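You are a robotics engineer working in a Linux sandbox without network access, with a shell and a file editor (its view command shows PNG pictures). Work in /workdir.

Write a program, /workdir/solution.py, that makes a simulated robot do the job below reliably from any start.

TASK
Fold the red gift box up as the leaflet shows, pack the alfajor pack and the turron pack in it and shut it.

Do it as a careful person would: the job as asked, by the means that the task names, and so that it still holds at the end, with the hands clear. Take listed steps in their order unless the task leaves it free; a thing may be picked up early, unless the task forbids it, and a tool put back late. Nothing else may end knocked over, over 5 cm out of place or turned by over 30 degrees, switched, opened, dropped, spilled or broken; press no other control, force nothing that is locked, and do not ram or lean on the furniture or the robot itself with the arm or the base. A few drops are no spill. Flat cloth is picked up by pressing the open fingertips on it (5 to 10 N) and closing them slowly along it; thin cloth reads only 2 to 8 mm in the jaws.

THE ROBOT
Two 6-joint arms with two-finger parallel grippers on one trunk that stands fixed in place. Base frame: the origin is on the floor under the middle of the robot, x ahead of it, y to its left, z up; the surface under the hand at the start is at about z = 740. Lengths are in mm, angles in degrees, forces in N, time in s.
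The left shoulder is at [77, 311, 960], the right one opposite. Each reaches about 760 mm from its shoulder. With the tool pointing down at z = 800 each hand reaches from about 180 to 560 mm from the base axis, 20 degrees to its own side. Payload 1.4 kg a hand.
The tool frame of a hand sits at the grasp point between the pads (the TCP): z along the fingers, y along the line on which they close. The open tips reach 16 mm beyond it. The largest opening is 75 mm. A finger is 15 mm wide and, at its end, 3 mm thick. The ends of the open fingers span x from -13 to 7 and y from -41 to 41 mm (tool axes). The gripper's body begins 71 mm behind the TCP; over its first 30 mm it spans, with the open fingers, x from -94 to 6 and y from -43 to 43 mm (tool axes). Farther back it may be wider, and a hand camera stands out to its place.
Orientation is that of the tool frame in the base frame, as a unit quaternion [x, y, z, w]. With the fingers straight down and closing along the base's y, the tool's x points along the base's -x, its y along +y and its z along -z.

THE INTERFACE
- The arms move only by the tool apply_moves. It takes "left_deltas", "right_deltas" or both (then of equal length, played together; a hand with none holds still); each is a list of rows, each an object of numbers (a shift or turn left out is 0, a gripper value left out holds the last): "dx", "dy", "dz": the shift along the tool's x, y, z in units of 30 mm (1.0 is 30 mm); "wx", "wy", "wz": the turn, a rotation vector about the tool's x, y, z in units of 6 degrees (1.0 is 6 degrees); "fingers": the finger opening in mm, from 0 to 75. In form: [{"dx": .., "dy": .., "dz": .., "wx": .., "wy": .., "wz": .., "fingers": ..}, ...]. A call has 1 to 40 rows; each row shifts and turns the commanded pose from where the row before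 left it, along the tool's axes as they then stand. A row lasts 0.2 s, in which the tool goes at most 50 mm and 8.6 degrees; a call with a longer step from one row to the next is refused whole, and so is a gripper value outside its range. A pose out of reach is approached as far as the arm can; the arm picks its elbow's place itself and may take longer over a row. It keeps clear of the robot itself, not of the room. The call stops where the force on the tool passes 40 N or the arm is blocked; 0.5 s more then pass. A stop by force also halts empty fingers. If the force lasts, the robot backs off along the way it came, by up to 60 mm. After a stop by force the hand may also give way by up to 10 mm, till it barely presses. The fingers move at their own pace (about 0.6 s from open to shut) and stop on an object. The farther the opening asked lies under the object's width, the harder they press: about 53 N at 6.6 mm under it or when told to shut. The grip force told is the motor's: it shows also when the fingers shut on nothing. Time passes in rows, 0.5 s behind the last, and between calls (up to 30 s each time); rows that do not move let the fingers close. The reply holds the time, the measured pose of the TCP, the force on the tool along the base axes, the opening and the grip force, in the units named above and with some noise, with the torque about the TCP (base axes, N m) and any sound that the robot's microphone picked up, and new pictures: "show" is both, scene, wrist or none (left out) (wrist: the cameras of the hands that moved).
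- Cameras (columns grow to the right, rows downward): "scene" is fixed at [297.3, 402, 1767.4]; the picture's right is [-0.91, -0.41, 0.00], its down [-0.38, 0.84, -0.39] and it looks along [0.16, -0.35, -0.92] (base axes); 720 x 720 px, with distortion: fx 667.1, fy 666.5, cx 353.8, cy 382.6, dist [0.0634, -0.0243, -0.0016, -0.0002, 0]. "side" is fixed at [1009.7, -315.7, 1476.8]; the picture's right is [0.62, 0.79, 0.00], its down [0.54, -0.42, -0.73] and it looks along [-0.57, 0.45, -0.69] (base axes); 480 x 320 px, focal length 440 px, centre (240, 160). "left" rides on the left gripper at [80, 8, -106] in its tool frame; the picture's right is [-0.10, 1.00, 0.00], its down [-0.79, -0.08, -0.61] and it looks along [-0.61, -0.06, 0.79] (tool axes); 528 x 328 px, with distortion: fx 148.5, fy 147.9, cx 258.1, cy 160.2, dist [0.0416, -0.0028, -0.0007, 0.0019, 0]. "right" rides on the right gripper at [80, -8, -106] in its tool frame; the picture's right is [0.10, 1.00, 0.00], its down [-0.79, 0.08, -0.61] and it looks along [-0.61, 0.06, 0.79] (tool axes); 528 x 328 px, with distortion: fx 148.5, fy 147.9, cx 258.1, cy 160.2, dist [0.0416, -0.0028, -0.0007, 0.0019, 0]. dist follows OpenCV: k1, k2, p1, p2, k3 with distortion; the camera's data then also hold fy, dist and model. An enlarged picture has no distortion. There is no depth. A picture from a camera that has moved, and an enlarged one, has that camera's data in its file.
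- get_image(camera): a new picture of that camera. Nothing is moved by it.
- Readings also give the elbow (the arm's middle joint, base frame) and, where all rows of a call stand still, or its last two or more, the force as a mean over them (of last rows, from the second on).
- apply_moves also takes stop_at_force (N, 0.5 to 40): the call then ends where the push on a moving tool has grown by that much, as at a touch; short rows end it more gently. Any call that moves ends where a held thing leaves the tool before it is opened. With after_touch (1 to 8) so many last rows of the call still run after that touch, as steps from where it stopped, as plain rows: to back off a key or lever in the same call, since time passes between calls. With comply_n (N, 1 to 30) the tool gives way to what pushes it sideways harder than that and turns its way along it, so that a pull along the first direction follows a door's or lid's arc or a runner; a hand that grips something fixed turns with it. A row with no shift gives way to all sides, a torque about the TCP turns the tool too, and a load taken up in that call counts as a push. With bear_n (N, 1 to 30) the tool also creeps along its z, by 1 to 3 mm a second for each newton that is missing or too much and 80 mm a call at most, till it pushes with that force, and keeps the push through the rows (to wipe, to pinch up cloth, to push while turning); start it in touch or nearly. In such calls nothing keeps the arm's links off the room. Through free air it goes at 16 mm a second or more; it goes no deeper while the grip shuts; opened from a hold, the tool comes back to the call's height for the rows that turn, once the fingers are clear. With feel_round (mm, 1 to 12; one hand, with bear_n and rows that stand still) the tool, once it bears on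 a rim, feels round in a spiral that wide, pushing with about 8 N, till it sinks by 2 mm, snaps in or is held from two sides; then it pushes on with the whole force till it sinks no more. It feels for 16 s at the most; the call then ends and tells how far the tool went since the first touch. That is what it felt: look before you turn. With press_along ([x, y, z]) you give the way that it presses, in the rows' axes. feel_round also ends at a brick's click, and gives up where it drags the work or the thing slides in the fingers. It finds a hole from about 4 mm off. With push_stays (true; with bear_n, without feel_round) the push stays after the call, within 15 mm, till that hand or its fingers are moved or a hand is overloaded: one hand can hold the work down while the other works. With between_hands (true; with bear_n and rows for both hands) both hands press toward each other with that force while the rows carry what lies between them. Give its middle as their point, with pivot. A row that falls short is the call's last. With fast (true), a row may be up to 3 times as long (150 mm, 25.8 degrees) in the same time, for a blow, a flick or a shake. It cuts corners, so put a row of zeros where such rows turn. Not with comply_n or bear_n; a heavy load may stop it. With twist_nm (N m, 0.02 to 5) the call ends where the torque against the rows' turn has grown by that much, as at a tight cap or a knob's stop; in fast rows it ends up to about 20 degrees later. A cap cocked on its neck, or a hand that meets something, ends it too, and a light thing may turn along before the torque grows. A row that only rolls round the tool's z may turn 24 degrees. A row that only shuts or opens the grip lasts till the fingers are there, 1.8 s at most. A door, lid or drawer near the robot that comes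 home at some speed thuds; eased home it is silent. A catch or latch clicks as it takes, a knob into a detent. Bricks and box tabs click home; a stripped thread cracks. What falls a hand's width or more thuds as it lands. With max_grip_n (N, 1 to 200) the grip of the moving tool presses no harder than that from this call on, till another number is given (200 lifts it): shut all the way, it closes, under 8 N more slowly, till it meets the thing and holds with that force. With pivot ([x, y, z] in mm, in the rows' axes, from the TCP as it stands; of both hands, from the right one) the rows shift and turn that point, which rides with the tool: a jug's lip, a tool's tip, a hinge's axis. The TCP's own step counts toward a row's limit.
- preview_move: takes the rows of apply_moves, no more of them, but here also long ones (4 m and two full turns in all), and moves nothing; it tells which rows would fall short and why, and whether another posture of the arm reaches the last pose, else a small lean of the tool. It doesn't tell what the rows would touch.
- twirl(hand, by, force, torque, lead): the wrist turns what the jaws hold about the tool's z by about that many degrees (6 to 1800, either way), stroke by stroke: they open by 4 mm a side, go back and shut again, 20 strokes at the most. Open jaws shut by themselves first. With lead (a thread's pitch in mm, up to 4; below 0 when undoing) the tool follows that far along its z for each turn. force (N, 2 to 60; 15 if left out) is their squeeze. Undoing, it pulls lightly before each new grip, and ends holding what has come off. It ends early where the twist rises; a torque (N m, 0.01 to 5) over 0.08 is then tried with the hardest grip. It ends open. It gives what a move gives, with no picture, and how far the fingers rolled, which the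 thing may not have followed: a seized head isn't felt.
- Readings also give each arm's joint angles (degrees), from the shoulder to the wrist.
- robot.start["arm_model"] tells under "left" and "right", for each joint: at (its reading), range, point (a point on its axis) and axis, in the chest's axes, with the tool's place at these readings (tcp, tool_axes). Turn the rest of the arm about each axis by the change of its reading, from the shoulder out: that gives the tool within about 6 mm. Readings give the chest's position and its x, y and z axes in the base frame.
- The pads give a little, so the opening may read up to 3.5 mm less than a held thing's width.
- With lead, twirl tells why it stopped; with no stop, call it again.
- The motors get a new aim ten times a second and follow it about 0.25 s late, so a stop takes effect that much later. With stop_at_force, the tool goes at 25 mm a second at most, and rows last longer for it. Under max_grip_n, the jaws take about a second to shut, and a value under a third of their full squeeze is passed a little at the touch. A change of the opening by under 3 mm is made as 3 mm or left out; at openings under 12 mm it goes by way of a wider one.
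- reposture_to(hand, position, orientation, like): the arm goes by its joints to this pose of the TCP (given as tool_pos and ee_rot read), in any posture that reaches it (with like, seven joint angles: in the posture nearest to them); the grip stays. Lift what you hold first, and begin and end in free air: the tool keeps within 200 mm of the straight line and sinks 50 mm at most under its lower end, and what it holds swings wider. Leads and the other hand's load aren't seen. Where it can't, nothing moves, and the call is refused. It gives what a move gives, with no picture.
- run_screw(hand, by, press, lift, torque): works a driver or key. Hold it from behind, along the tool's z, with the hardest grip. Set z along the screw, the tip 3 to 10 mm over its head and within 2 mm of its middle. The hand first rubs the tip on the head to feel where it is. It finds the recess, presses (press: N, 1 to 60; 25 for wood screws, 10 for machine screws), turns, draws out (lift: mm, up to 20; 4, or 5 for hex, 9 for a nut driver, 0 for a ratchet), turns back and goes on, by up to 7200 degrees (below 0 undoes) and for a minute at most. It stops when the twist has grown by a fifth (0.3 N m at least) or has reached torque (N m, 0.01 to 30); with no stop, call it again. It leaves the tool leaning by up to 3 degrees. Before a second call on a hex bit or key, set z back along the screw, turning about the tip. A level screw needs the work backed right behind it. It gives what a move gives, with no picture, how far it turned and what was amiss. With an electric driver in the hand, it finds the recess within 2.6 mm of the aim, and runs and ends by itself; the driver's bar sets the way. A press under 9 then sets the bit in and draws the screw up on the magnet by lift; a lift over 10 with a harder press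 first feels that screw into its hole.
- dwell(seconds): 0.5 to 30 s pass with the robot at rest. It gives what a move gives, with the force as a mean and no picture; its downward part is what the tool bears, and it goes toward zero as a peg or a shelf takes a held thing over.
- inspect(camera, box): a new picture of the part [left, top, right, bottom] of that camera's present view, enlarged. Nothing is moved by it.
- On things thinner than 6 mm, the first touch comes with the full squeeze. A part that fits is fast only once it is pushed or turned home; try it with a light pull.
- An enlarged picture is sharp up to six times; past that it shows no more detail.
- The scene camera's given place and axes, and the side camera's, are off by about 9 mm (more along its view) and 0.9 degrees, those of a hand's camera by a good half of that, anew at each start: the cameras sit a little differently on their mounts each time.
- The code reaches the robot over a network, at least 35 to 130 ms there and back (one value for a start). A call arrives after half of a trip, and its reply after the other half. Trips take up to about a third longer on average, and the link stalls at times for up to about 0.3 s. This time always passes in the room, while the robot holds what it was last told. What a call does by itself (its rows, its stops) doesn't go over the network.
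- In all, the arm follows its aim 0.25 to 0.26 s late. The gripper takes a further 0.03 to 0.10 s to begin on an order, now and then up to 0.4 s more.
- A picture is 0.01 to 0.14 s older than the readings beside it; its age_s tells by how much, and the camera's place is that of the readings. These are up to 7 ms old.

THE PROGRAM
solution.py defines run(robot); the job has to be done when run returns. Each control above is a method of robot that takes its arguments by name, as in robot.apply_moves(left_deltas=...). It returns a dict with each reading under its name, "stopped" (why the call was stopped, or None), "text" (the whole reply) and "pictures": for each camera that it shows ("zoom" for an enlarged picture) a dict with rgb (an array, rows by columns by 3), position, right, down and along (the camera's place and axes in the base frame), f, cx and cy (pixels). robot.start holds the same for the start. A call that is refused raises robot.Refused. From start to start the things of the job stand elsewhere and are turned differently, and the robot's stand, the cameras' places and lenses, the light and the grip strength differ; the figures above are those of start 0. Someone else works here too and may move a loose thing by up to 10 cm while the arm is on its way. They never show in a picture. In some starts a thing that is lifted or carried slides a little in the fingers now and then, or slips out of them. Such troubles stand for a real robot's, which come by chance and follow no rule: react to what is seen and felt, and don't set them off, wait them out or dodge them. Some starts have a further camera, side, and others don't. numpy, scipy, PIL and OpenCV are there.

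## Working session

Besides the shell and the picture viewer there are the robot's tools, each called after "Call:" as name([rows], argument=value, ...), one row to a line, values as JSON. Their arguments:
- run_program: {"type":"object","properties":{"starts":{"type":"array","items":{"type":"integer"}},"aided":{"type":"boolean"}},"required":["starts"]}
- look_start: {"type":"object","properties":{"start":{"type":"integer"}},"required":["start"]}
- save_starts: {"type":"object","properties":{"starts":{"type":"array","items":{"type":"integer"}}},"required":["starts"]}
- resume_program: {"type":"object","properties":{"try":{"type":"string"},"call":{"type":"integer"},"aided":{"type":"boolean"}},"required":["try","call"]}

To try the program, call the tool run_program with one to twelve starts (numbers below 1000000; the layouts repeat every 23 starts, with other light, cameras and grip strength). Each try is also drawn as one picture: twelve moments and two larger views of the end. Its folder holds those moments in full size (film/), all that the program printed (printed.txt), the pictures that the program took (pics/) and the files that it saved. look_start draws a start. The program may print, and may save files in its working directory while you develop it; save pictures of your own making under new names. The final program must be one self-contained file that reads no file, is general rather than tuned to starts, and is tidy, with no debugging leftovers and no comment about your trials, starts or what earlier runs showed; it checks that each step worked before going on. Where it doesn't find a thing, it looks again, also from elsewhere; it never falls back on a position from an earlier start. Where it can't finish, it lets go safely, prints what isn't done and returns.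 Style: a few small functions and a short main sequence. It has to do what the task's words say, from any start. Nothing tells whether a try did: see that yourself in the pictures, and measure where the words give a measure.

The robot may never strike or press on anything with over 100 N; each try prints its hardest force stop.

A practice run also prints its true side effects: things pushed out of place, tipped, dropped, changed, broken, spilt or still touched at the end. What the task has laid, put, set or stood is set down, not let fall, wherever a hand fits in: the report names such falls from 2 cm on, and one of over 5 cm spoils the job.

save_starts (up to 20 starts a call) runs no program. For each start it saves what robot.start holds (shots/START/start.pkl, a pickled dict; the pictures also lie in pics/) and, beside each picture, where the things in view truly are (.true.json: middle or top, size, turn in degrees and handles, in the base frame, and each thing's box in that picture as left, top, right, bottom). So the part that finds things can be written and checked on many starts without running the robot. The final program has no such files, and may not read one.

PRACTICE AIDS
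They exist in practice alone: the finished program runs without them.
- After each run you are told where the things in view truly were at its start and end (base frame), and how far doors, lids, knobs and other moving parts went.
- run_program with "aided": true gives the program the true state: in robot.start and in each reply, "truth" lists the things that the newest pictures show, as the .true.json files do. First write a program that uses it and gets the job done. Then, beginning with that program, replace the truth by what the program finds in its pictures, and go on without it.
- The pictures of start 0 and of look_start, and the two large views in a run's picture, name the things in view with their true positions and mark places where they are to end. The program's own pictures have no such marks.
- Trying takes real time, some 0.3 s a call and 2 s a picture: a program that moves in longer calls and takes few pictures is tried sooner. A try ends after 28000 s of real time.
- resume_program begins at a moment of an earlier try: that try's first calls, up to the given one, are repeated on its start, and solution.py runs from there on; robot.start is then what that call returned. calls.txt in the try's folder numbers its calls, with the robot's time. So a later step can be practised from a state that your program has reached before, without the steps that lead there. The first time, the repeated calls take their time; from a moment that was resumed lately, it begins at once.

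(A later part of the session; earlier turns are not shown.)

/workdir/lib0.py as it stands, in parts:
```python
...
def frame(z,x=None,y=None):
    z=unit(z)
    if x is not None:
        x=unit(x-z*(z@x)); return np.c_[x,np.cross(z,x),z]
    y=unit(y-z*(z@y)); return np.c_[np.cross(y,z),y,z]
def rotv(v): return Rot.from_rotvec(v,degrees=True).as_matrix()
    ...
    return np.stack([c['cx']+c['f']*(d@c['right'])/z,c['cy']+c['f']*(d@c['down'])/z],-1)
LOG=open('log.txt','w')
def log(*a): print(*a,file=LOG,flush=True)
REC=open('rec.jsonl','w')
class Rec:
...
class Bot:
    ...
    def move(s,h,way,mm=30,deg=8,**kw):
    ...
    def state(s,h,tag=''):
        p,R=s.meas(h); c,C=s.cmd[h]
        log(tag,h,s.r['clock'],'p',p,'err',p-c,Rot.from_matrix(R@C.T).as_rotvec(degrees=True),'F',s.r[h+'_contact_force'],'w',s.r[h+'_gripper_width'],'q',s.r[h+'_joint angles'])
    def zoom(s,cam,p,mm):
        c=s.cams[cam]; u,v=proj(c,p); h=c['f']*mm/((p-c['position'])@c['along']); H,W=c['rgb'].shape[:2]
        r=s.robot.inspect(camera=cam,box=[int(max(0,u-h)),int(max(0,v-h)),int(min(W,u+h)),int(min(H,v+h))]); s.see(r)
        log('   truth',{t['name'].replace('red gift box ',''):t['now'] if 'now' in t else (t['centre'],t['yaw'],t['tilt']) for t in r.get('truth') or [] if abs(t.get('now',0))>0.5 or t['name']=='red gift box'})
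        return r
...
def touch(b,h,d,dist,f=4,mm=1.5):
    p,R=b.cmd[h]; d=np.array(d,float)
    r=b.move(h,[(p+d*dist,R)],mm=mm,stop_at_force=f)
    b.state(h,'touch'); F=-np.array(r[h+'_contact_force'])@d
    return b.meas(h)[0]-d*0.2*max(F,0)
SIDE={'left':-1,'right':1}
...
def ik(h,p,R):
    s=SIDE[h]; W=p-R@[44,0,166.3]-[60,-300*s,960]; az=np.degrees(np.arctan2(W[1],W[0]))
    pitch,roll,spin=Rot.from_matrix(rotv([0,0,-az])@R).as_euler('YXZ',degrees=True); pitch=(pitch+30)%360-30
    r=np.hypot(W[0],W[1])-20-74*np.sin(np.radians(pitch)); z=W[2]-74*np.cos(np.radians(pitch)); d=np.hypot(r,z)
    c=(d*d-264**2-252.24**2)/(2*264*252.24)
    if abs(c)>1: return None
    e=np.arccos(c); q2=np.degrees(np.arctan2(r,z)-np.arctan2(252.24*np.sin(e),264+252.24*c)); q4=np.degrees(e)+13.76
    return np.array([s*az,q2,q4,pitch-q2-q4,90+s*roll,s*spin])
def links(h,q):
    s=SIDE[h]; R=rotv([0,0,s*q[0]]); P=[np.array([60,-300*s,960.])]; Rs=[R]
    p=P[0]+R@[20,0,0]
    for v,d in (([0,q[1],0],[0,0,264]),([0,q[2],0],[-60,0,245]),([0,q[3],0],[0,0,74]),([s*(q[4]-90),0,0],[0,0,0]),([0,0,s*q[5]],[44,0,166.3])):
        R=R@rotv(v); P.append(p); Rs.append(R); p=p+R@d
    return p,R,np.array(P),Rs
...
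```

Call:
run_program(starts=[18,41,64], aided=true)

```text
start 18: the program ran to its end; ended at 55 s after 42 calls; force stops 0; side effects: sweet box is still touched; picture: runs/015_start18/film.png
truly, at the start (base frame, mm): red gift box middle [455.0, 107.0, 741.0], turned -83.0 degrees; alfajor pack middle [542.0, -236.0, 758.0], turned 83.0 degrees; red gift box inside top [459.0, 107.0, 743.0], turned -83.0 degrees; turron pack middle [453.0, -224.0, 758.0], turned 83.0 degrees; red gift box front wall middle [364.0, 95.0, 741.0], turned to 0.0 degrees (shut 90.0, open 0.0); red gift box left front ear middle [351.0, 211.0, 741.0], turned to -0.0 degrees (shut 90.0, open 0.0); red gift box right front ear middle [380.0, -20.0, 741.0], turned to -0.0 degrees (shut 90.0, open 0.0); red gift box left outer wall middle [439.0, 232.0, 741.0], turned to -0.0 degrees (shut 90.0, open 0.0); red gift box left wall top middle [434.0, 267.0, 741.0], turned to 0.0 degrees (shut 90.0, open 0.0); red gift box right outer wall middle [470.0, -18.0, 741.0], turned to -0.0 degrees (shut 90.0, open 0.0); red gift box left inner wall middle [430.0, 302.0, 741.0], turned to 0.0 degrees (shut 90.0, open 0.0); red gift box right wall top middle [475.0, -54.0, 741.0], turned to 0.0 degrees (shut 90.0, open 0.0); red gift box back wall middle [546.0, 118.0, 741.0], turned to -0.0 degrees (shut 90.0, open 0.0); red gift box right inner wall middle [479.0, -89.0, 741.0], turned to 0.0 degrees (shut 90.0, open 0.0); red gift box left back ear middle [530.0, 233.0, 741.0], turned to 0.0 degrees (shut 90.0, open 0.0); red gift box right back ear middle [559.0, 3.0, 741.0], turned to 0.0 degrees (shut 90.0, open 0.0)
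truly, at the end (base frame, mm): red gift box middle [464.0, 114.0, 741.0], turned -84.0 degrees; alfajor pack middle [542.0, -236.0, 758.0], turned 83.0 degrees; red gift box inside top [468.0, 115.0, 743.0], turned -84.0 degrees; turron pack middle [453.0, -224.0, 758.0], turned 83.0 degrees; red gift box front wall middle [374.0, 104.0, 742.0], turned to 0.6 degrees (shut 90.0, open 0.0); red gift box back wall middle [556.0, 124.0, 741.0], turned to 0.0 degrees (shut 90.0, open 0.0); red gift box right outer wall middle [478.0, -11.0, 741.0], turned to 0.0 degrees (shut 90.0, open 0.0); red gift box right back ear middle [567.0, 8.0, 742.0], turned to 0.0 degrees (shut 90.0, open 0.0); red gift box left front ear middle [362.0, 220.0, 742.0], turned to 0.0 degrees (shut 90.0, open 0.0); red gift box right wall top middle [482.0, -47.0, 742.0], turned to 0.0 degrees (shut 90.0, open 0.0); red gift box right front ear middle [387.0, -11.0, 742.0], turned to 0.0 degrees (shut 90.0, open 0.0); red gift box right inner wall middle [486.0, -82.0, 742.0], turned to 0.0 degrees (shut 90.0, open 0.0); red gift box lid middle [645.0, 134.0, 742.0], turned to -0.0 degrees (shut 90.0, open 0.0); red gift box right lid wing middle [657.0, 28.0, 742.0], turned to 0.0 degrees (shut 90.0, open 0.0); red gift box left outer wall middle [451.0, 240.0, 741.0], turned to 0.0 degrees (shut 90.0, open 0.0); red gift box left back ear middle [542.0, 240.0, 742.0], turned to 0.0 degrees (shut 90.0, open 0.0)
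truly, parts that move: red gift box front wall turns from 90 (shut) to 0 (open) degrees: 0 at the start, 0 to 0.6 on the way, 0.6 at the end; red gift box left front ear turns from 90 (shut) to 0 (open) degrees: -0 at the start, -0 to -0 on the way, 0 at the end; red gift box right front ear turns from 90 (shut) to 0 (open) degrees: -0 at the start, -0 to -0 on the way, 0 at the end; red gift box left outer wall turns from 90 (shut) to 0 (open) degrees: -0 at the start, -0 to 0.1 on the way, 0 at the end; red gift box left wall top turns from 90 (shut) to 0 (open) degrees: 0 at the start, 0 to 0 on the way, -0 at the end; red gift box right outer wall turns from 90 (shut) to 0 (open) degrees: -0 at the start, -0 to -0 on the way, 0 at the end; red gift box left inner wall turns from 90 (shut) to 0 (open) degrees: 0 at the start, 0 to 0 on the way, 0 at the end; red gift box right wall top turns from 90 (shut) to 0 (open) degrees: 0 at the start, 0 to 0 on the way, 0 at the end

start 41: the program ran to its end; ended at 53 s after 41 calls; force stops 0; side effects: sweet box is still touched; picture: runs/015_start41/film.png
truly, at the start (base frame, mm): red gift box middle [455.0, 107.0, 741.0], turned -83.0 degrees; alfajor pack middle [542.0, -236.0, 758.0], turned 83.0 degrees; red gift box inside top [459.0, 107.0, 743.0], turned -83.0 degrees; turron pack middle [453.0, -224.0, 758.0], turned 83.0 degrees; red gift box front wall middle [364.0, 95.0, 741.0], turned to 0.0 degrees (shut 90.0, open 0.0); red gift box left front ear middle [351.0, 211.0, 741.0], turned to -0.0 degrees (shut 90.0, open 0.0); red gift box left outer wall middle [439.0, 232.0, 741.0], turned to -0.0 degrees (shut 90.0, open 0.0); red gift box right front ear middle [380.0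, -20.0, 741.0], turned to -0.0 degrees (shut 90.0, open 0.0); red gift box left wall top middle [434.0, 267.0, 741.0], turned to 0.0 degrees (shut 90.0, open 0.0); red gift box left inner wall middle [430.0, 302.0, 741.0], turned to 0.0 degrees (shut 90.0, open 0.0); red gift box right outer wall middle [470.0, -18.0, 741.0], turned to -0.0 degrees (shut 90.0, open 0.0); red gift box back wall middle [546.0, 118.0, 741.0], turned to -0.0 degrees (shut 90.0, open 0.0); red gift box left back ear middle [530.0, 233.0, 741.0], turned to 0.0 degrees (shut 90.0, open 0.0); red gift box right wall top middle [475.0, -54.0, 741.0], turned to 0.0 degrees (shut 90.0, open 0.0); red gift box right inner wall middle [479.0, -89.0, 741.0], turned to 0.0 degrees (shut 90.0, open 0.0); red gift box right back ear middle [559.0, 3.0, 741.0], turned to 0.0 degrees (shut 90.0, open 0.0)
truly, at the end (base frame, mm): red gift box middle [458.0, 111.0, 741.0], turned -83.0 degrees; alfajor pack middle [542.0, -236.0, 758.0], turned 83.0 degrees; red gift box inside top [462.0, 112.0, 743.0], turned -83.0 degrees; turron pack middle [453.0, -224.0, 758.0], turned 83.0 degrees; red gift box left wall top middle [438.0, 272.0, 742.0], turned to 6.4 degrees (shut 90.0, open 0.0); red gift box left inner wall middle [433.0, 307.0, 745.0], turned to -1.6 degrees (shut 90.0, open 0.0); red gift box left outer wall middle [442.0, 236.0, 741.0], turned to -0.0 degrees (shut 90.0, open 0.0); red gift box right outer wall middle [474.0, -14.0, 742.0], turned to 0.0 degrees (shut 90.0, open 0.0); red gift box right wall top middle [478.0, -49.0, 742.0], turned to -0.0 degrees (shut 90.0, open 0.0); red gift box right back ear middle [562.0, 7.0, 742.0], turned to 0.0 degrees (shut 90.0, open 0.0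); red gift box right front ear middle [383.0, -16.0, 742.0], turned to 0.0 degrees (shut 90.0, open 0.0); red gift box left back ear middle [533.0, 238.0, 742.0], turned to 0.0 degrees (shut 90.0, open 0.0); red gift box back wall middle [549.0, 123.0, 741.0], turned to 0.0 degrees (shut 90.0, open 0.0); red gift box left front ear middle [354.0, 215.0, 742.0], turned to -0.0 degrees (shut 90.0, open 0.0); red gift box front wall middle [368.0, 100.0, 742.0], turned to 0.1 degrees (shut 90.0, open 0.0); red gift box right inner wall middle [483.0, -84.0, 742.0], turned to -0.0 degrees (shut 90.0, open 0.0)
truly, parts that move: red gift box front wall turns from 90 (shut) to 0 (open) degrees: 0 at the start, 0 to 0.1 on the way, 0.1 at the end; red gift box left front ear turns from 90 (shut) to 0 (open) degrees: -0 at the start, -0 to -0 on the way, -0 at the end; red gift box left outer wall turns from 90 (shut) to 0 (open) degrees: -0 at the start, -0 to 9.2 on the way, -0 at the end; red gift box right front ear turns from 90 (shut) to 0 (open) degrees: -0 at the start, -0 to -0 on the way, 0 at the end; red gift box left wall top turns from 90 (shut) to 0 (open) degrees: 0 at the start, 0 to 19.9 on the way, 6.4 at the end; red gift box left inner wall turns from 90 (shut) to 0 (open) degrees: 0 at the start, -1.6 to 14.9 on the way, -1.6 at the end; red gift box right outer wall turns from 90 (shut) to 0 (open) degrees: -0 at the start, -0 to -0 on the way, 0 at the end; red gift box back wall turns from 90 (shut) to 0 (open) degrees: -0 at the start, -0 to -0 on the way, 0 at the end

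start 64: the program ran to its end; ended at 61 s after 44 calls; force stops 0; side effects: sweet box is still touched; picture: runs/015_start64/film.png
truly, at the start (base frame, mm): red gift box middle [455.0, 107.0, 741.0], turned -83.0 degrees; alfajor pack middle [542.0, -236.0, 758.0], turned 83.0 degrees; red gift box inside top [459.0, 107.0, 743.0], turned -83.0 degrees; turron pack middle [453.0, -224.0, 758.0], turned 83.0 degrees; red gift box left front ear middle [351.0, 211.0, 741.0], turned to -0.0 degrees (shut 90.0, open 0.0); red gift box front wall middle [364.0, 95.0, 741.0], turned to 0.0 degrees (shut 90.0, open 0.0); red gift box left outer wall middle [439.0, 232.0, 741.0], turned to -0.0 degrees (shut 90.0, open 0.0); red gift box left wall top middle [434.0, 267.0, 741.0], turned to 0.0 degrees (shut 90.0, open 0.0); red gift box left inner wall middle [430.0, 302.0, 741.0], turned to 0.0 degrees (shut 90.0, open 0.0); sweets board middle [498.0, -230.0, 744.0], turned 83.0 degrees; red gift box right inner wall middle [479.0, -89.0, 741.0], turned to 0.0 degrees (shut 90.0, open 0.0); red gift box left back ear middle [530.0, 233.0, 741.0], turned to 0.0 degrees (shut 90.0, open 0.0); red gift box right front ear middle [380.0, -20.0, 741.0], turned to -0.0 degrees (shut 90.0, open 0.0); red gift box back wall middle [546.0, 118.0, 741.0], turned to -0.0 degrees (shut 90.0, open 0.0); red gift box right wall top middle [475.0, -54.0, 741.0], turned to 0.0 degrees (shut 90.0, open 0.0); red gift box right outer wall middle [470.0, -18.0, 741.0], turned to -0.0 degrees (shut 90.0, open 0.0)
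truly, at the end (base frame, mm): red gift box middle [473.0, 116.0, 741.0], turned -89.0 degrees; alfajor pack middle [542.0, -236.0, 758.0], turned 83.0 degrees; red gift box inside top [477.0, 116.0, 743.0], turned -89.0 degrees; turron pack middle [453.0, -224.0, 758.0], turned 83.0 degrees; red gift box front wall middle [382.0, 115.0, 742.0], turned to 0.6 degrees (shut 90.0, open 0.0); red gift box back wall middle [565.0, 118.0, 741.0], turned to 0.0 degrees (shut 90.0, open 0.0); red gift box right outer wall middle [476.0, -10.0, 742.0], turned to 0.0 degrees (shut 90.0, open 0.0); red gift box right back ear middle [566.0, 2.0, 742.0], turned to 0.0 degrees (shut 90.0, open 0.0); red gift box right wall top middle [476.0, -45.0, 742.0], turned to -0.0 degrees (shut 90.0, open 0.0); red gift box left front ear middle [381.0, 231.0, 742.0], turned to -0.0 degrees (shut 90.0, open 0.0); red gift box right front ear middle [385.0, -2.0, 742.0], turned to 0.0 degrees (shut 90.0, open 0.0); red gift box right inner wall middle [477.0, -81.0, 742.0], turned to -0.0 degrees (shut 90.0, open 0.0); red gift box lid middle [655.0, 120.0, 742.0], turned to 0.0 degrees (shut 90.0, open 0.0); red gift box right lid wing middle [657.0, 14.0, 742.0], turned to 0.0 degrees (shut 90.0, open 0.0); red gift box left back ear middle [561.0, 234.0, 742.0], turned to 0.0 degrees (shut 90.0, open 0.0); red gift box left outer wall middle [471.0, 242.0, 742.0], turned to 0.1 degrees (shut 90.0, open 0.0)
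truly, parts that move: red gift box left front ear turns from 90 (shut) to 0 (open) degrees: -0 at the start, -0 to -0 on the way, -0 at the end; red gift box front wall turns from 90 (shut) to 0 (open) degrees: 0 at the start, 0 to 0.7 on the way, 0.6 at the end; red gift box left outer wall turns from 90 (shut) to 0 (open) degrees: -0 at the start, -0 to 0.1 on the way, 0.1 at the end; red gift box left wall top turns from 90 (shut) to 0 (open) degrees: 0 at the start, 0 to 0 on the way, 0 at the end; red gift box left inner wall turns from 90 (shut) to 0 (open) degrees: 0 at the start, 0 to 0 on the way, 0 at the end; red gift box right inner wall turns from 90 (shut) to 0 (open) degrees: 0 at the start, 0 to 0 on the way, -0 at the end; red gift box left back ear turns from 90 (shut) to 0 (open) degrees: 0 at the start, 0 to 0 on the way, 0 at the end; red gift box right front ear turns from 90 (shut) to 0 (open) degrees: -0 at the start, -0 to -0 on the way, 0 at the end
```

```bash
cd /workdir; for s in 18 41 64; do echo == $s; grep -v STOP runs/015_start$s/log.txt | cut -c1-150 | sed 's/ q \[.*//' | head -24; done; ls runs/015_start18/pics | grep png | head -20
```

```text
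== 18
touch left 10.7 p [314.9 115.7 768.3] err [0. 0. 0.] [0. 0. 0.] F [-1.4, 0.8, 2.3] w 30.3
touch right 12.8 p [481.1  78.1 772.6] err [0. 0. 0.] [0. 0. 0.] F [0.4, 0.3, 0.7] w 0.0
 right 13.8 p [483.5  81.8 769.7] err [ 2.4  3.7 10. ] [ 0.7 -0.5  0.1] F [-4.2, -5.6, 12.5] w 0.0
 left 16.1 p [330.  117.5 768.1] err [-0.8 -0.1 -0.2] [ 0.  -0.  -0.1] F [-0.2, 0.1, 0.9] w 30.3
 left 17.1 p [332.2 118.3 767.5] err [-4.5 -0.1 -0.8] [-0.1  1.1 -0. ] F [-6.6, 1.9, 9.6] w 30.3
 left 18.0 p [334.8 119.1 767. ] err [-7.9 -0.  -1.3] [-0.2  1.9 -0. ] F [-11.0, 1.2, 20.7] w 30.3
 left 19.0 p [338.4 119.3 766.4] err [-10.2  -0.5  -1.9] [-0.4  2.9 -0.1] F [-16.5, 1.6, 29.9] w 30.3
dz 6.37895972158185 dr -6.5987529052196185
0 left 20.1 p [349.8 118.  788.3] err [-0.5 -0.9  0.1] [-0.2  0.2 -0.2] F [0.0, -0.8, -1.0] w 30.3
   truth {'red gift box': ([464.0, 114.0, 741.0], -84.0, 0), 'front wall': 0.6}
3 left 21.4 p [358.2 119.7 805.7] err [-0.2 -0.2 -0.1] [-0.  -0.   0.1] F [0.1, -0.9, -0.9] w 30.3
   truth {'red gift box': ([464.0, 114.0, 741.0], -84.0, 0), 'front wall': 0.6}
6 left 22.7 p [370.6 121.2 820.3] err [-0.3 -0.2  0.6] [ 0.  -0.1  0.1] F [0.1, -0.4, -1.0] w 30.3
   truth {'red gift box': ([464.0, 114.0, 741.0], -84.0, 0), 'front wall': 0.6}
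9 left 23.9 p [385.9 122.6 829.5] err [-0.7 -0.8  0.8] [-0.  -0.2  0.1] F [-1.3, -0.2, -0.2] w 30.3
   truth {'red gift box': ([464.0, 114.0, 741.0], -84.0, 0), 'front wall': 0.6}
   truth {'red gift box': ([464.0, 114.0, 741.0], -84.0, 0), 'front wall': 0.6}
60 left 29.1 p [392.1 123.7 793. ] err [-0.7 -0.4 -0.8] [ 0.  -0.1  0.3] F [-0.2, -0.5, -1.4] w 0.0
   truth {'red gift box': ([464.0, 114.0, 741.0], -84.0, 0), 'front wall': 0.6}
   truth {'red gift box': ([464.0, 114.0, 741.0], -84.0, 0), 'front wall': 0.6}
90 left 33.3 p [406.8 125.4 814. ] err [-0.3 -0.5  0.2] [ 0.  -0.1  0.1] F [-0.8, -0.2, 0.4] w 0.0
   truth {'red gift box': ([464.0, 114.0, 741.0], -84.0, 0), 'front wall': 0.6}
   truth {'red gift box': ([464.0, 114.0, 741.0], -84.0, 0), 'front wall': 0.6}
120 left 38.4 p [429.7 128.8 809.3] err [-0.3  0.1  0.5] [ 0.  -0.1  0.1] F [-0.3, 0.7, 1.7] w 0.0
== 41
touch left 9.2 p [430.9 349.9 763.9] err [0. 0. 0.] [0. 0. 0.] F [-0.2, -0.1, 2.9] w 29.5
touch right 11.8 p [461.1  53.1 772.2] err [0. 0. 0.] [0. 0. 0.] F [-1.3, -1.1, 0.6] w 0.0
 right 12.6 p [461.6  56.4 769. ] err [0.5 3.3 9.7] [ 0.9 -0.   0.1] F [-4.0, -6.3, 17.9] w 0.0
 left 14.9 p [432.3 341.4 763.3] err [-0.5  7.4 -0.7] [ 1.9  0.2 -0.2] F [-0.4, 5.3, 5.6] w 29.6
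 left 15.9 p [433.4 332.4 763.8] err [-0.2  4.3 -0.2] [ 1.4 -0.1 -0.2] F [-0.1, 2.5, 2.0] w 29.6
 left 16.8 p [433.5 330.9 763.6] err [-0.8  8.8 -0.4] [ 2.2  0.1 -0.4] F [0.0, 5.8, 5.7] w 29.8
dz 3.402772104524729 dr -0.29117022546959087
0 left 18.0 p [434.5 326.3 792.7] err [-2.7  9.5 -4.6] [ 2.9  0.3 -0.7] F [-0.7, 4.3, 0.8] w 29.9
   truth {'red gift box': ([457.0, 110.0, 741.0], -83.0, 0), 'left inner wall': 6.8, 'left wall top': 7.2, 'left outer wall': 5.5}
3 left 19.2 p [436.8 310.7 821.6] err [-2.3  9.5 -4.5] [ 3.1  0.3 -0.6] F [1.9, 2.7, 0.2] w 29.8
   truth {'red gift box': ([457.0, 110.0, 741.0], -83.0, 0), 'left inner wall': 14.9, 'left wall top': 19.9, 'left outer wall': 9.2}
6 left 20.4 p [441.9 279.7 844.1] err [-0.1  2.  -3.5] [ 0.7  0.2 -0.1] F [0.7, 0.0, -0.3] w 29.5
   truth {'red gift box': ([457.0, 110.0, 741.0], -83.0, 0), 'left wall top': 6.9, 'left inner wall': -1.6}
9 left 21.6 p [445.2 250.  858.2] err [-0.2  0.4 -1.2] [ 0.   0.1 -0.1] F [-0.4, -0.1, -1.5] w 29.5
   truth {'red gift box': ([457.0, 110.0, 741.0], -83.0, 0), 'left wall top': 6.9, 'left inner wall': -1.6}
   truth {'red gift box': ([457.0, 110.0, 741.0], -83.0, 0), 'left inner wall': -1.6, 'left wall top': 6.9}
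60 left 28.2 p [450.9 206.9 788.9] err [ 0.2  0.4 -0.6] [-0.   0.  -0.3] F [0.4, 0.0, -1.4] w 0.0
   truth {'red gift box': ([458.0, 110.0, 741.0], -83.0, 0), 'left wall top': 6.4, 'left inner wall': -1.6}
   truth {'red gift box': ([458.0, 111.0, 741.0], -83.0, 0), 'left wall top': 6.4, 'left inner wall': -1.6}
90 left 32.4 p [451.8 191.9 810.1] err [-0.7 -0.3  0.6] [-0.1  0.1 -0.3] F [-1.0, 0.8, 0.4] w 0.0
   truth {'red gift box': ([458.0, 111.0, 741.0], -83.0, 0), 'left wall top': 6.4, 'left inner wall': -1.6}
   truth {'red gift box': ([458.0, 111.0, 741.0], -83.0, 0), 'left wall top': 6.4, 'left inner wall': -1.6}
120 left 37.2 p [455.2 169.5 804.9] err [-0.1  0.2  0.4] [-0.1  0.1 -0.3] F [-0.2, 0.2, 0.3] w 0.0
   truth {'red gift box': ([458.0, 111.0, 741.0], -83.0, 0), 'left wall top': 6.4, 'left inner wall': -1.6}
== 64
touch left 9.5 p [316.7 120.3 767.4] err [0. 0. 0.] [0. 0. 0.] F [0.0, -0.5, 1.9] w 29.4
touch right 12.1 p [483.2  75.7 772.7] err [0. 0. 0.] [0. 0. 0.] F [-0.5, 0.1, -0.4] w 0.0
 right 12.9 p [485.1  78.9 769.6] err [1.9 3.2 9.9] [1.  0.1 0.1] F [-4.5, -5.5, 13.5] w 0.0
 left 15.5 p [332.5 121.4 767.8] err [-0.1 -0.8  0.5] [-0.3 -0.2  0.2] F [0.0, 0.2, 0.6] w 29.4
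 left 16.5 p [334.  122.2 766.4] err [-4.5 -0.8 -0.9] [-0.2  1.   0.1] F [-5.4, 1.0, 9.8] w 29.8
 left 17.6 p [340.5 123.  766.7] err [-4.  -0.7 -0.6] [-0.3  0.9  0. ] F [-2.2, -0.7, 2.6] w 29.4
 left 18.6 p [346.8 123.1 766.9] err [-3.6 -1.3 -0.4] [-0.5  0.9 -0. ] F [-2.4, -1.0, 4.0] w 29.4
 left 19.7 p [349.3 123.9 766. ] err [-7.1 -1.3 -1.3] [-0.4  1.8  0. ] F [-5.8, 1.1, 10.1] w 29.8
 left 20.7 p [351.1 124.5 765.6] err [-11.3  -1.4  -1.7] [-0.8  3.1 -0. ] F [-9.4, 1.5, 16.5] w 29.8
dz 6.339729672574208 dr -16.004062513385634
0 left 22.0 p [361.8 125.3 786.7] err [-0.9 -1.1 -0.5] [-0.4  0.3 -0.1] F [1.0, 0.0, -0.3] w 29.4
   truth {'red gift box': ([471.0, 118.0, 741.0], -89.0, 0), 'front wall': 0.7}
3 left 23.4 p [370.2 126.7 804.3] err [-0.6 -0.7 -0.5] [-0.1  0.1  0.2] F [-1.1, -0.4, -1.2] w 29.4
   truth {'red gift box': ([471.0, 118.0, 741.0], -89.0, 0), 'front wall': 0.7}
6 left 24.8 p [383.2 128.6 818.3] err [-0.1 -0.3 -0.4] [-0.  -0.   0.2] F [0.4, -1.1, -0.6] w 29.4
   truth {'red gift box': ([471.0, 118.0, 741.0], -89.0, 0), 'front wall': 0.7}
9 left 26.4 p [399.3 130.5 828.4] err [ 0.2 -0.4  0.7] [-0.1 -0.1  0.3] F [-0.5, 0.4, 0.1] w 29.4
   truth {'red gift box': ([471.0, 118.0, 741.0], -89.0, 0), 'front wall': 0.7}
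   truth {'red gift box': ([471.0, 118.0, 741.0], -89.0, 0), 'front wall': 0.7}
60 left 32.4 p [405.1 131.8 793.6] err [-0.1  0.2  0.8] [-0.  -0.   0.2] F [-0.2, 0.4, -0.1] w 0.0
   truth {'red gift box': ([471.0, 118.0, 741.0], -89.0, 0), 'front wall': 0.6}
   truth {'red gift box': ([471.0, 118.0, 741.0], -89.0, 0), 'front wall': 0.6}
90 left 37.5 p [419.6 132.5 813.5] err [ 0.1 -0.9  0.7] [-0.  -0.   0.2] F [-1.6, 0.4, -0.1] w 0.0
   truth {'red gift box': ([471.0, 118.0, 741.0], -89.0, 0), 'front wall': 0.6}
000_left.png
000_right.png
000_scene.png
000_side.png
015_zoom.png
017_zoom.png
019_zoom.png
022_zoom.png
024_zoom.png
028_zoom.png
030_zoom.png
033_zoom.png
036_zoom.png
039_zoom.png
042_zoom.png
045_zoom.png
048_zoom.png
051_zoom.png
```

```bash
cd /workdir && cat runs/015_start41/calls.txt | head -30 | cut -c1-100; head -c 2500 runs/015_start18/rec.jsonl | tail -c 1500; python3 - <<'EOF'
import json
L=[json.loads(l) for l in open('/workdir/runs/015_start18/rec.jsonl')]
print(); print(L[8][2]['text'])
EOF
```

```text
1 2.4 s apply_moves
2 5.9 s apply_moves
3 9.2 s apply_moves
4 11.8 s apply_moves
5 12.6 s apply_moves
6 13.3 s apply_moves
7 14.9 s apply_moves
8 15.9 s apply_moves
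9 16.8 s apply_moves
10 18.0 s apply_moves
11 18.0 s inspect
12 19.2 s apply_moves
13 19.2 s inspect
14 20.4 s apply_moves
15 20.5 s inspect
16 21.6 s apply_moves
17 21.7 s inspect
18 23.3 s apply_moves
19 23.3 s inspect
20 27.1 s apply_moves
21 28.2 s apply_moves
22 28.3 s inspect
23 29.6 s apply_moves
24 29.7 s inspect
25 30.9 s apply_moves
26 32.4 s apply_moves
27 32.5 s inspect
28 34.0 s apply_moves
29 34.1 s inspect
30 35.3 s apply_moves
": 0.35458052395305706, "wx": -0.09956839390452617, "wy": -0.4258703316141978, "wz": 1.1668341071084463, "fingers": 30.0}, {"dx": -0.009635725975727292, "dy": 0.06913565470132857, "dz": 0.35628296539866855, "wx": -0.09956839390452617, "wy": -0.4258703316141978, "wz": 1.1668341071084463, "fingers": 30.0}, {"dx": 0.014502965782061039, "dy": 0.06511461100691832, "dz": 0.35687517259718643, "wx": -0.09956839390452617, "wy": -0.4258703316141978, "wz": 1.1668341071084463, "fingers": 30.0}, {"dx": 0.037972825712627986, "dy": 0.05818043982384232, "dz": 0.356347075656069, "wx": -0.09956839390452617, "wy": -0.4258703316141978, "wz": 1.1668341071084463, "fingers": 30.0}, {"dx": 0.06037477226468987, "dy": 0.048451049814563586, "dz": 0.3547076543368961, "wx": -0.09956839390452617, "wy": -0.4258703316141978, "wz": 1.1668341071084463, "fingers": 30.0}, {"dx": 0.08132788268846401, "dy": 0.03609187954878099, "dz": 0.35198478536348293, "wx": -0.09956839390452617, "wy": -0.4258703316141978, "wz": 1.1668341071084463, "fingers": 30.0}, {"dx": 0.10047587024696611, "dy": 0.021313084385616323, "dz": 0.3482247684060052, "wx": -0.09956839390452617, "wy": -0.4258703316141978, "wz": 1.1668341071084463, "fingers": 30.0}, {"dx": 0.11749314251649134, "dy": 0.004365962991413119, "dz": 0.3434915388013022, "wx": -0.09956839390452617, "wy": -0.4258703316141978, "wz":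 1.1668341071084463, "fingers": 30.0}, {"dx": 0.13209033776092258, "dy": -0.014461315743353959, "dz": 0.3378655803962663, "wx": -0.0995683939045261
clock: 18.0
left_tool_pos: [334.8, 119.1, 767.0]
left_ee_rot: [0.742, 0.614, 0.047, 0.264]
left_contact_force: [-11.0, 1.2, 20.7]
left_wrist_torque: [0.15, 0.4, 0.07]
left_gripper_width: 30.3
left_grasp_force: 0.7
left_joint angles: [40.0, 19.4, 0.0, 147.6, -18.1, 89.9, -60.7]
left_elbow: [142.0, 231.2, 1209.0]
right_tool_pos: [485.5, 83.2, 770.2]
right_ee_rot: [-0.526, 0.773, 0.197, 0.295]
right_contact_force: [-1.6, -2.6, 9.7]
right_wrist_torque: [-0.05, 0.04, -0.01]
right_gripper_width: 0.0
right_grasp_force: 41.1
right_joint angles: [38.2, 56.2, 0.0, 77.2, 9.0, 70.7, -23.7]
right_elbow: [248.0, -152.1, 1107.2]
left joints allow a turn about the tool's z of: [50.0, -190.0]
chest position: [-0.6, -0.1, 960.0]
chest axes: [[1.0, 0.0, 0.0007], [0.0, 1.0, 0.0002], [-0.0007, -0.0002, 1.0]]
```

```bash
cd /workdir && cat > fitk.py <<'EOF'
import glob
exec(open('lib0.py').read().replace("open('log.txt','w')","None").replace("open('rec.jsonl','w')","None"))
def jac(h,q):
    p,R,_,_=links(h,q); J=np.zeros((6,6))
    for i in range(6):
        d=q.copy(); d[i]+=.01; p2,R2,_,_=links(h,d); J[:3,i]=(p2-p)/1000/np.radians(.01); J[3:,i]=Rot.from_matrix(R2@R.T).as_rotvec()/np.radians(.01)
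    return J
D=[]
for f in sorted(glob.glob('runs/*/rec.jsonl')):
    cmd={}
    for l in open(f):
        n,kw,r=json.loads(l)
        if n!='apply_moves': continue
        for h in SIDE:
            m=(np.array(r[h+'_tool_pos']),Rot.from_quat(r[h+'_ee_rot']).as_matrix())
            if r['stopped'] or 'short' in r['text'] or 'bear_n' in kw:
                cmd[h]=m if (h+'_deltas' in kw and 'bear_n' not in kw) else None; continue
            if cmd.get(h) is None: continue
            p,R=cmd[h]
            for w in kw.get(h+'_deltas',[]):
                p=p+R@[30*w.get(k,0) for k in('dx','dy','dz')]; R=R@rotv([6*w.get(k,0) for k in('wx','wy','wz')])
            cmd[h]=(p,R); qc=ik(h,p,R); q=np.delete(np.array(r[h+'_joint angles']),2)
            if qc is None: continue
            tau=jac(h,q).T@np.r_[r[h+'_contact_force'],r[h+'_wrist_torque']]
            D.append((np.radians(ik(h,*m)-qc),tau,np.linalg.norm(r[h+'_contact_force'])))
dq=np.array([d[0] for d in D]); tau=np.array([d[1] for d in D]); F=np.array([d[2] for d in D])
print(len(D))
for i in range(6):
    k=(dq[:,i]@tau[:,i])/(tau[:,i]@tau[:,i]); k2=(dq[:,i]@tau[:,i])/(dq[:,i]@dq[:,i])
    print(i,'K',round(1/k,1),round(k2,1),'res deg',np.degrees((dq[:,i]-k*tau[:,i]).std()).round(2),'free dq',np.degrees(dq[F<2.5,i].std()).round(2),'free tau',tau[F<2.5,i].std().round(2),'max tau',abs(tau[:,i]).max().round(2))
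EOF
python3 fitk.py
```

```text
129
0 K 511.2 80.4 res deg 0.18 free dq 0.31 free tau 0.18 max tau 2.68
1 K 389.0 352.9 res deg 0.22 free dq 0.24 free tau 0.26 max tau 7.76
2 K 589.7 183.9 res deg 0.3 free dq 0.28 free tau 0.34 max tau 3.32
3 K 37.5 18.0 res deg 0.68 free dq 0.22 free tau 0.23 max tau 1.07
4 K 21.3 16.8 res deg 0.47 free dq 0.69 free tau 0.07 max tau 0.89
5 K 20.5 11.6 res deg 0.27 free dq 0.25 free tau 0.04 max tau 0.43
```

```bash
cd /workdir
cat > exp.py <<'EOF'
def geo(o,B):
    X,Y,Z=B.T; w=40
    n,h,L,side,s=(-X,93,137,0*X,-Y)
    Rl=frame(-Z-.9*n,x=s)
    pt=np.array((1,np.sign(Rl[:,1]@n)*w/2,16))
    at=lambda r,z,R=Rl,pt=pt: o+n*r+side+Z*z-R@pt
    return n,h,L,w,Rl,at
def run(robot):
    b=Bot(robot); o,B=np.array([457,110,740.]),rotv([0,0,-83]); X,Y,Z=B.T
    b.cams=pickle.loads(pickle.dumps(b.robot.get_image(camera='scene')['pictures']))
    n,h,L,w,Rl,at=geo(o,B)
    H,A=('right','left')
    def st(tag=''): b.state(A,tag)
    def look(): b.zoom('scene',o+n*h,150)
    b.move(A,[(at(h+L+25,40),Rl,w),(at(h+L+25,20),Rl)],mm=30)
    p=touch(b,A,-Z,40,mm=2); dz=p[2]-at(0,0)[2]; dz+=1
    b.move('right',[(b.cmd['right'][0]-Z*12,b.cmd['right'][1])])
    b.move(A,[(at(h+L+25,dz+3),Rl),(at(h+L+15,dz+1.5),Rl)],mm=3); st()
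    b.move(A,[(at(h+L-15,dz+1.5),Rl)],mm=4); st(); look()
    b.move(A,[(at(h+L-30,dz+25),Rl),(at(h+L-60,dz+60),Rl)],mm=10); st(); look()
    b.move(A,[(at(h+L-90,dz+85),Rl)],mm=10); st(); look()
    b.move(A,[(at(h+L-50,dz+40),Rl),(at(h+L+10,dz+10),Rl)],mm=20); look()
    b.move(A,[(at(h+L+20,dz+6),Rl,0)],mm=20); look()
    pt=np.array((1,0,16.))
    for a,hh in ((45,20),(70,35),(90,45),(120,40),(145,25)):
        b.move(A,[(at(h+110,dz+6,Rl,pt),Rl),(at(h+60,dz+8,Rl,pt),Rl)] if a==45 else [(at(h+40,dz+hh,Rl,pt),Rl)],mm=20)
        b.move(A,[(at(h-2+hh/np.tan(np.radians(a)),dz+hh,Rl,pt),Rl)],mm=10); st(a); look()
        b.move(A,[(at(h+80,dz+(hh if a>90 else 8),Rl,pt),Rl)],mm=20); look()
    robot.dwell(seconds=8); look()
EOF
cat > t.py <<'EOF'
exec(open('lib0.py').read().replace("open('log.txt','w')","None").replace("open('rec.jsonl','w')","None")); exec(open('exp.py').read())
o=np.array([455,107,740.]); B=rotv([0,0,-83])
n,h,L,w,Rl,at=geo(o,B)
for r,z in ((h+L+25,40),(h+L+30,0),(h+40,85),(h-45,25)): print(ik('left',at(r,z),Rl))
EOF
python3 t.py; cat lib0.py exp.py > solution.py
```

```text
[-23.5  52.2  80.4  61.8  50.1 -21.7]
[-24.1  57.5  80.3  57.   50.3 -22.5]
[-7.1 39.8 91.  49.2 48.  -0.1]
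[ 4.6 46.2 95.7 27.8 49.1 15.4]
```

Call:
resume_program(try="015_start41", call=19, aided=true)

```text
start 41: the program ran to its end; ended at 72 s after 42 calls; force stops 1, the hardest at 40 N; side effects: sweet board was pushed out of place; sweet box is still touched; picture: runs/016_start41/film.png
truly, at the start (base frame, mm): red gift box middle [455.0, 107.0, 741.0], turned -83.0 degrees; alfajor pack middle [542.0, -236.0, 758.0], turned 83.0 degrees; red gift box inside top [459.0, 107.0, 743.0], turned -83.0 degrees; turron pack middle [453.0, -224.0, 758.0], turned 83.0 degrees; red gift box front wall middle [364.0, 95.0, 741.0], turned to 0.0 degrees (shut 90.0, open 0.0); red gift box left front ear middle [351.0, 211.0, 741.0], turned to -0.0 degrees (shut 90.0, open 0.0); red gift box left outer wall middle [439.0, 232.0, 741.0], turned to -0.0 degrees (shut 90.0, open 0.0); red gift box right front ear middle [380.0, -20.0, 741.0], turned to -0.0 degrees (shut 90.0, open 0.0); red gift box left wall top middle [434.0, 267.0, 741.0], turned to 0.0 degrees (shut 90.0, open 0.0); red gift box left inner wall middle [430.0, 302.0, 741.0], turned to 0.0 degrees (shut 90.0, open 0.0); red gift box right outer wall middle [470.0, -18.0, 741.0], turned to -0.0 degrees (shut 90.0, open 0.0); red gift box back wall middle [546.0, 118.0, 741.0], turned to -0.0 degrees (shut 90.0, open 0.0); red gift box left back ear middle [530.0, 233.0, 741.0], turned to 0.0 degrees (shut 90.0, open 0.0); red gift box right wall top middle [475.0, -54.0, 741.0], turned to 0.0 degrees (shut 90.0, open 0.0); red gift box right inner wall middle [479.0, -89.0, 741.0], turned to 0.0 degrees (shut 90.0, open 0.0); red gift box right back ear middle [559.0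, 3.0, 741.0], turned to 0.0 degrees (shut 90.0, open 0.0)
truly, at the end (base frame, mm): red gift box middle [476.0, -21.0, 741.0], turned -83.0 degrees; alfajor pack middle [550.0, -313.0, 758.0], turned 97.0 degrees; red gift box inside top [480.0, -20.0, 743.0], turned -83.0 degrees; turron pack middle [461.0, -322.0, 758.0], turned 96.0 degrees; red gift box left outer wall middle [460.0, 104.0, 745.0], turned to 7.0 degrees (shut 90.0, open 0.0); red gift box left wall top middle [455.0, 139.0, 750.0], turned to 9.6 degrees (shut 90.0, open 0.0); red gift box left back ear middle [551.0, 106.0, 742.0], turned to 0.7 degrees (shut 90.0, open 0.0); red gift box back wall middle [567.0, -9.0, 742.0], turned to 0.0 degrees (shut 90.0, open 0.0); red gift box left front ear middle [372.0, 83.0, 742.0], turned to 0.4 degrees (shut 90.0, open 0.0); red gift box left inner wall middle [451.0, 173.0, 760.0], turned to -0.8 degrees (shut 90.0, open 0.0); red gift box front wall middle [385.0, -32.0, 742.0], turned to 0.2 degrees (shut 90.0, open 0.0); red gift box left lid wing middle [643.0, 107.0, 742.0], turned to 0.3 degrees (shut 90.0, open 0.0); red gift box lid middle [656.0, 2.0, 742.0], turned to -0.0 degrees (shut 90.0, open 0.0); red gift box right outer wall middle [491.0, -146.0, 742.0], turned to 0.0 degrees (shut 90.0, open 0.0); red gift box right back ear middle [580.0, -125.0, 742.0], turned to 0.3 degrees (shut 90.0, open 0.0); red gift box right front ear middle [401.0, -147.0, 742.0], turned to 0.3 degrees (shut 90.0, open 0.0)
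truly, parts that move: red gift box front wall turns from 90 (shut) to 0 (open) degrees: 0 at the start, 0 to 0.2 on the way, 0.2 at the end; red gift box left front ear turns from 90 (shut) to 0 (open) degrees: -0 at the start, -0 to 0.4 on the way, 0.4 at the end; red gift box left outer wall turns from 90 (shut) to 0 (open) degrees: -0 at the start, -0.1 to 51.2 on the way, 7 at the end; red gift box right front ear turns from 90 (shut) to 0 (open) degrees: -0 at the start, -0 to 0.3 on the way, 0.3 at the end; red gift box left wall top turns from 90 (shut) to 0 (open) degrees: 0 at the start, 0 to 27.6 on the way, 9.6 at the end; red gift box left inner wall turns from 90 (shut) to 0 (open) degrees: 0 at the start, -1.6 to 14.9 on the way, -0.8 at the end; red gift box right outer wall turns from 90 (shut) to 0 (open) degrees: -0 at the start, -0 to 0.6 on the way, 0 at the end; red gift box back wall turns from 90 (shut) to 0 (open) degrees: -0 at the start, -0.1 to 0.1 on the way, 0 at the end
```

```bash
cd /workdir; cut -c1-220 runs/016_start41/log.txt | sed 's/ q \[.*//; s/red gift box/box/' | head -40; python3 -c "
import json
for l in open('runs/016_start41/rec.jsonl'):
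    n,kw,r=json.loads(l)
    if n=='apply_moves': print(r['clock'],list(kw),r['right_tool_pos'],r['right_contact_force'],r['stopped'])
" | head -12
```

```text
STOP left stopped in row 12 (left hand): the force on the tool changed by as much as was asked; the commanded pose now lies on the row's line, as far along as the tool got
touch left 28.3 p [429.7 359.5 768.9] err [0. 0. 0.] [0. 0. 0.] F [-0.8, -0.8, 0.0] w 40.0
 left 30.8 p [427.4 348.7 770.7] err [-1.2 -0.5 -0.7] [ 0.   0.3 -0.1] F [0.7, 0.1, 1.2] w 40.0
 left 33.0 p [430.6 325.6 769. ] err [-1.7  6.2 -2.4] [ 1.7  0.5 -0. ] F [0.9, 6.8, 4.3] w 40.2
   truth {'box': ([461.0, 115.0, 741.0], -83.0, 0), 'left inner wall': 1.3, 'left wall top': 10.9}
 left 35.2 p [436.7 279.7 825.9] err [-1.1  5.  -4. ] [ 1.9  0.2 -0.3] F [-0.1, 2.8, -0.3] w 40.0
   truth {'box': ([461.0, 115.0, 741.0], -83.0, 0), 'left inner wall': 8.5, 'left wall top': 27.6, 'left outer wall': 25.0}
 left 36.6 p [441.4 248.5 851.1] err [-0.   3.6 -3.8] [ 1.5  0.3 -0.1] F [0.8, 2.3, -0.8] w 40.0
   truth {'box': ([461.0, 115.0, 741.0], -83.0, 0), 'left inner wall': 6.9, 'left wall top': 24.7, 'left outer wall': 51.2}
   truth {'box': ([461.0, 115.0, 741.0], -83.0, 0), 'left wall top': 10.4, 'left outer wall': 13.8}
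   truth {'box': ([461.0, 117.0, 741.0], -82.0, 0), 'left inner wall': 8.7, 'left wall top': 20.5}
STOP left stopped in row 3 (right hand): the force on the tool passed its limit at 40 N (the readings are from after the stop); the commanded pose is now the measured one
45 left 44.1 p [436.9 240.9 769.8] err [-6.3 10.  -6.7] [2.5 1.9 0.7] F [-0.4, 9.2, 7.1] w 4.3
   truth {'box': ([480.0, 14.0, 741.0], -80.0, 0), 'left inner wall': 5.3, 'left wall top': 8.5, 'right outer wall': 0.6, 'right wall top': 0.7}
   truth {'box': ([475.0, 53.0, 742.0], -80.0, 0), 'left inner wall': 2.3, 'left wall top': 8.4, 'right wall top': 0.7}
70 left 47.9 p [439.1 235.5 781.7] err [-4.9 11.8 -9.8] [3.9 1.2 0.7] F [2.2, 10.8, 6.4] w 3.5
   truth {'box': ([477.0, 11.0, 741.0], -81.0, 0), 'left inner wall': 7.4, 'left wall top': 16.3}
   truth {'box': ([468.0, 52.0, 742.0], -82.0, 0), 'left inner wall': 2.8, 'left wall top': 8.7}
90 left 52.1 p [441.9 225.4 789.5] err [ -3.7  14.3 -12. ] [3.8 0.7 0.4] F [-1.0, 7.7, 6.0] w 2.6
   truth {'box': ([473.0, 3.0, 741.0], -83.0, 0), 'left inner wall': 9.8, 'left wall top': 21.2}
   truth {'box': ([468.0, 52.0, 742.0], -83.0, 0), 'left inner wall': 1.5, 'left wall top': 8.6}
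STOP left stopped in row 7 (left hand): the held thing left the tool; the commanded pose is now the measured one
120 left 56.8 p [448.7 198.7 782.7] err [0. 0. 0.] [0. 0. 0.] F [0.3, 0.0, 0.8] w 0.0
   truth {'box': ([473.0, -2.0, 741.0], -84.0, 0), 'left wall top': 10.7, 'left outer wall': 6.9, 'left back ear': 0.7}
   truth {'box': ([473.0, -2.0, 741.0], -84.0, 0), 'left outer wall': 6.8, 'left back ear': 0.7, 'left wall top': 10.6}
145 left 61.8 p [449.2 176.9 782.7] err [-0.7  1.3  1.2] [-0.1 -0.  -0.4] F [0.3, -1.1, -1.0] w 0.0
   truth {'box': ([476.0, -21.0, 741.0], -83.0, 0), 'left wall top': 10.3, 'left outer wall': 6.8, 'left back ear': 0.7}
   truth {'box': ([476.0, -21.0, 742.0], -83.0, 0), 'left outer wall': 6.9, 'left wall top': 9.6, 'left back ear': 0.7, 'left inner wall': -0.8}
   truth {'box': ([476.0, -21.0, 741.0], -83.0, 0), 'left outer wall': 7.0, 'left wall top': 9.6, 'left back ear': 0.7, 'left inner wall': -0.8}
25.2 ['left_deltas'] [462.2, 56.9, 769.2] [-3.0, -5.0, 14.5] None
28.3 ['left_deltas', 'stop_at_force'] [462.8, 57.9, 771.6] [-0.7, -1.1, 4.4] stopped in row 12 (left hand): the force on the tool changed by as much as was asked; the commanded pose now lies on the row's line, as far along as the tool got
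29.0 ['right_deltas'] [465.8, 61.3, 769.1] [-4.1, -4.9, 14.0] None
30.8 ['left_deltas'] [465.8, 61.3, 769.1] [-3.8, -4.9, 13.9] None
33.0 ['left_deltas'] [465.9, 61.3, 769.1] [-4.0, -4.9, 14.1] None
35.2 ['left_deltas'] [466.0, 61.3, 769.1] [-3.6, -5.6, 15.2] None
36.6 ['left_deltas'] [466.0, 61.4, 769.1] [-2.6, -4.3, 15.0] None
38.8 ['left_deltas'] [466.1, 61.5, 769.2] [-2.6, -5.5, 14.6] None
40.1 ['left_deltas'] [466.9, 62.7, 769.6] [-2.2, -3.9, 12.3] None
41.3 ['left_deltas'] [473.7, 62.6, 773.0] [0.1, -1.1, 2.8] stopped in row 3 (right hand): the force on the tool passed its limit at 40 N (the readings are from after the stop); the commanded pose is now the measured one
44.1 ['left_deltas'] [475.0, 56.7, 772.4] [-0.2, -2.8, 5.2] None
45.5 ['left_deltas'] [471.3, 60.9, 772.4] [-0.1, -1.4, 1.3] None
```

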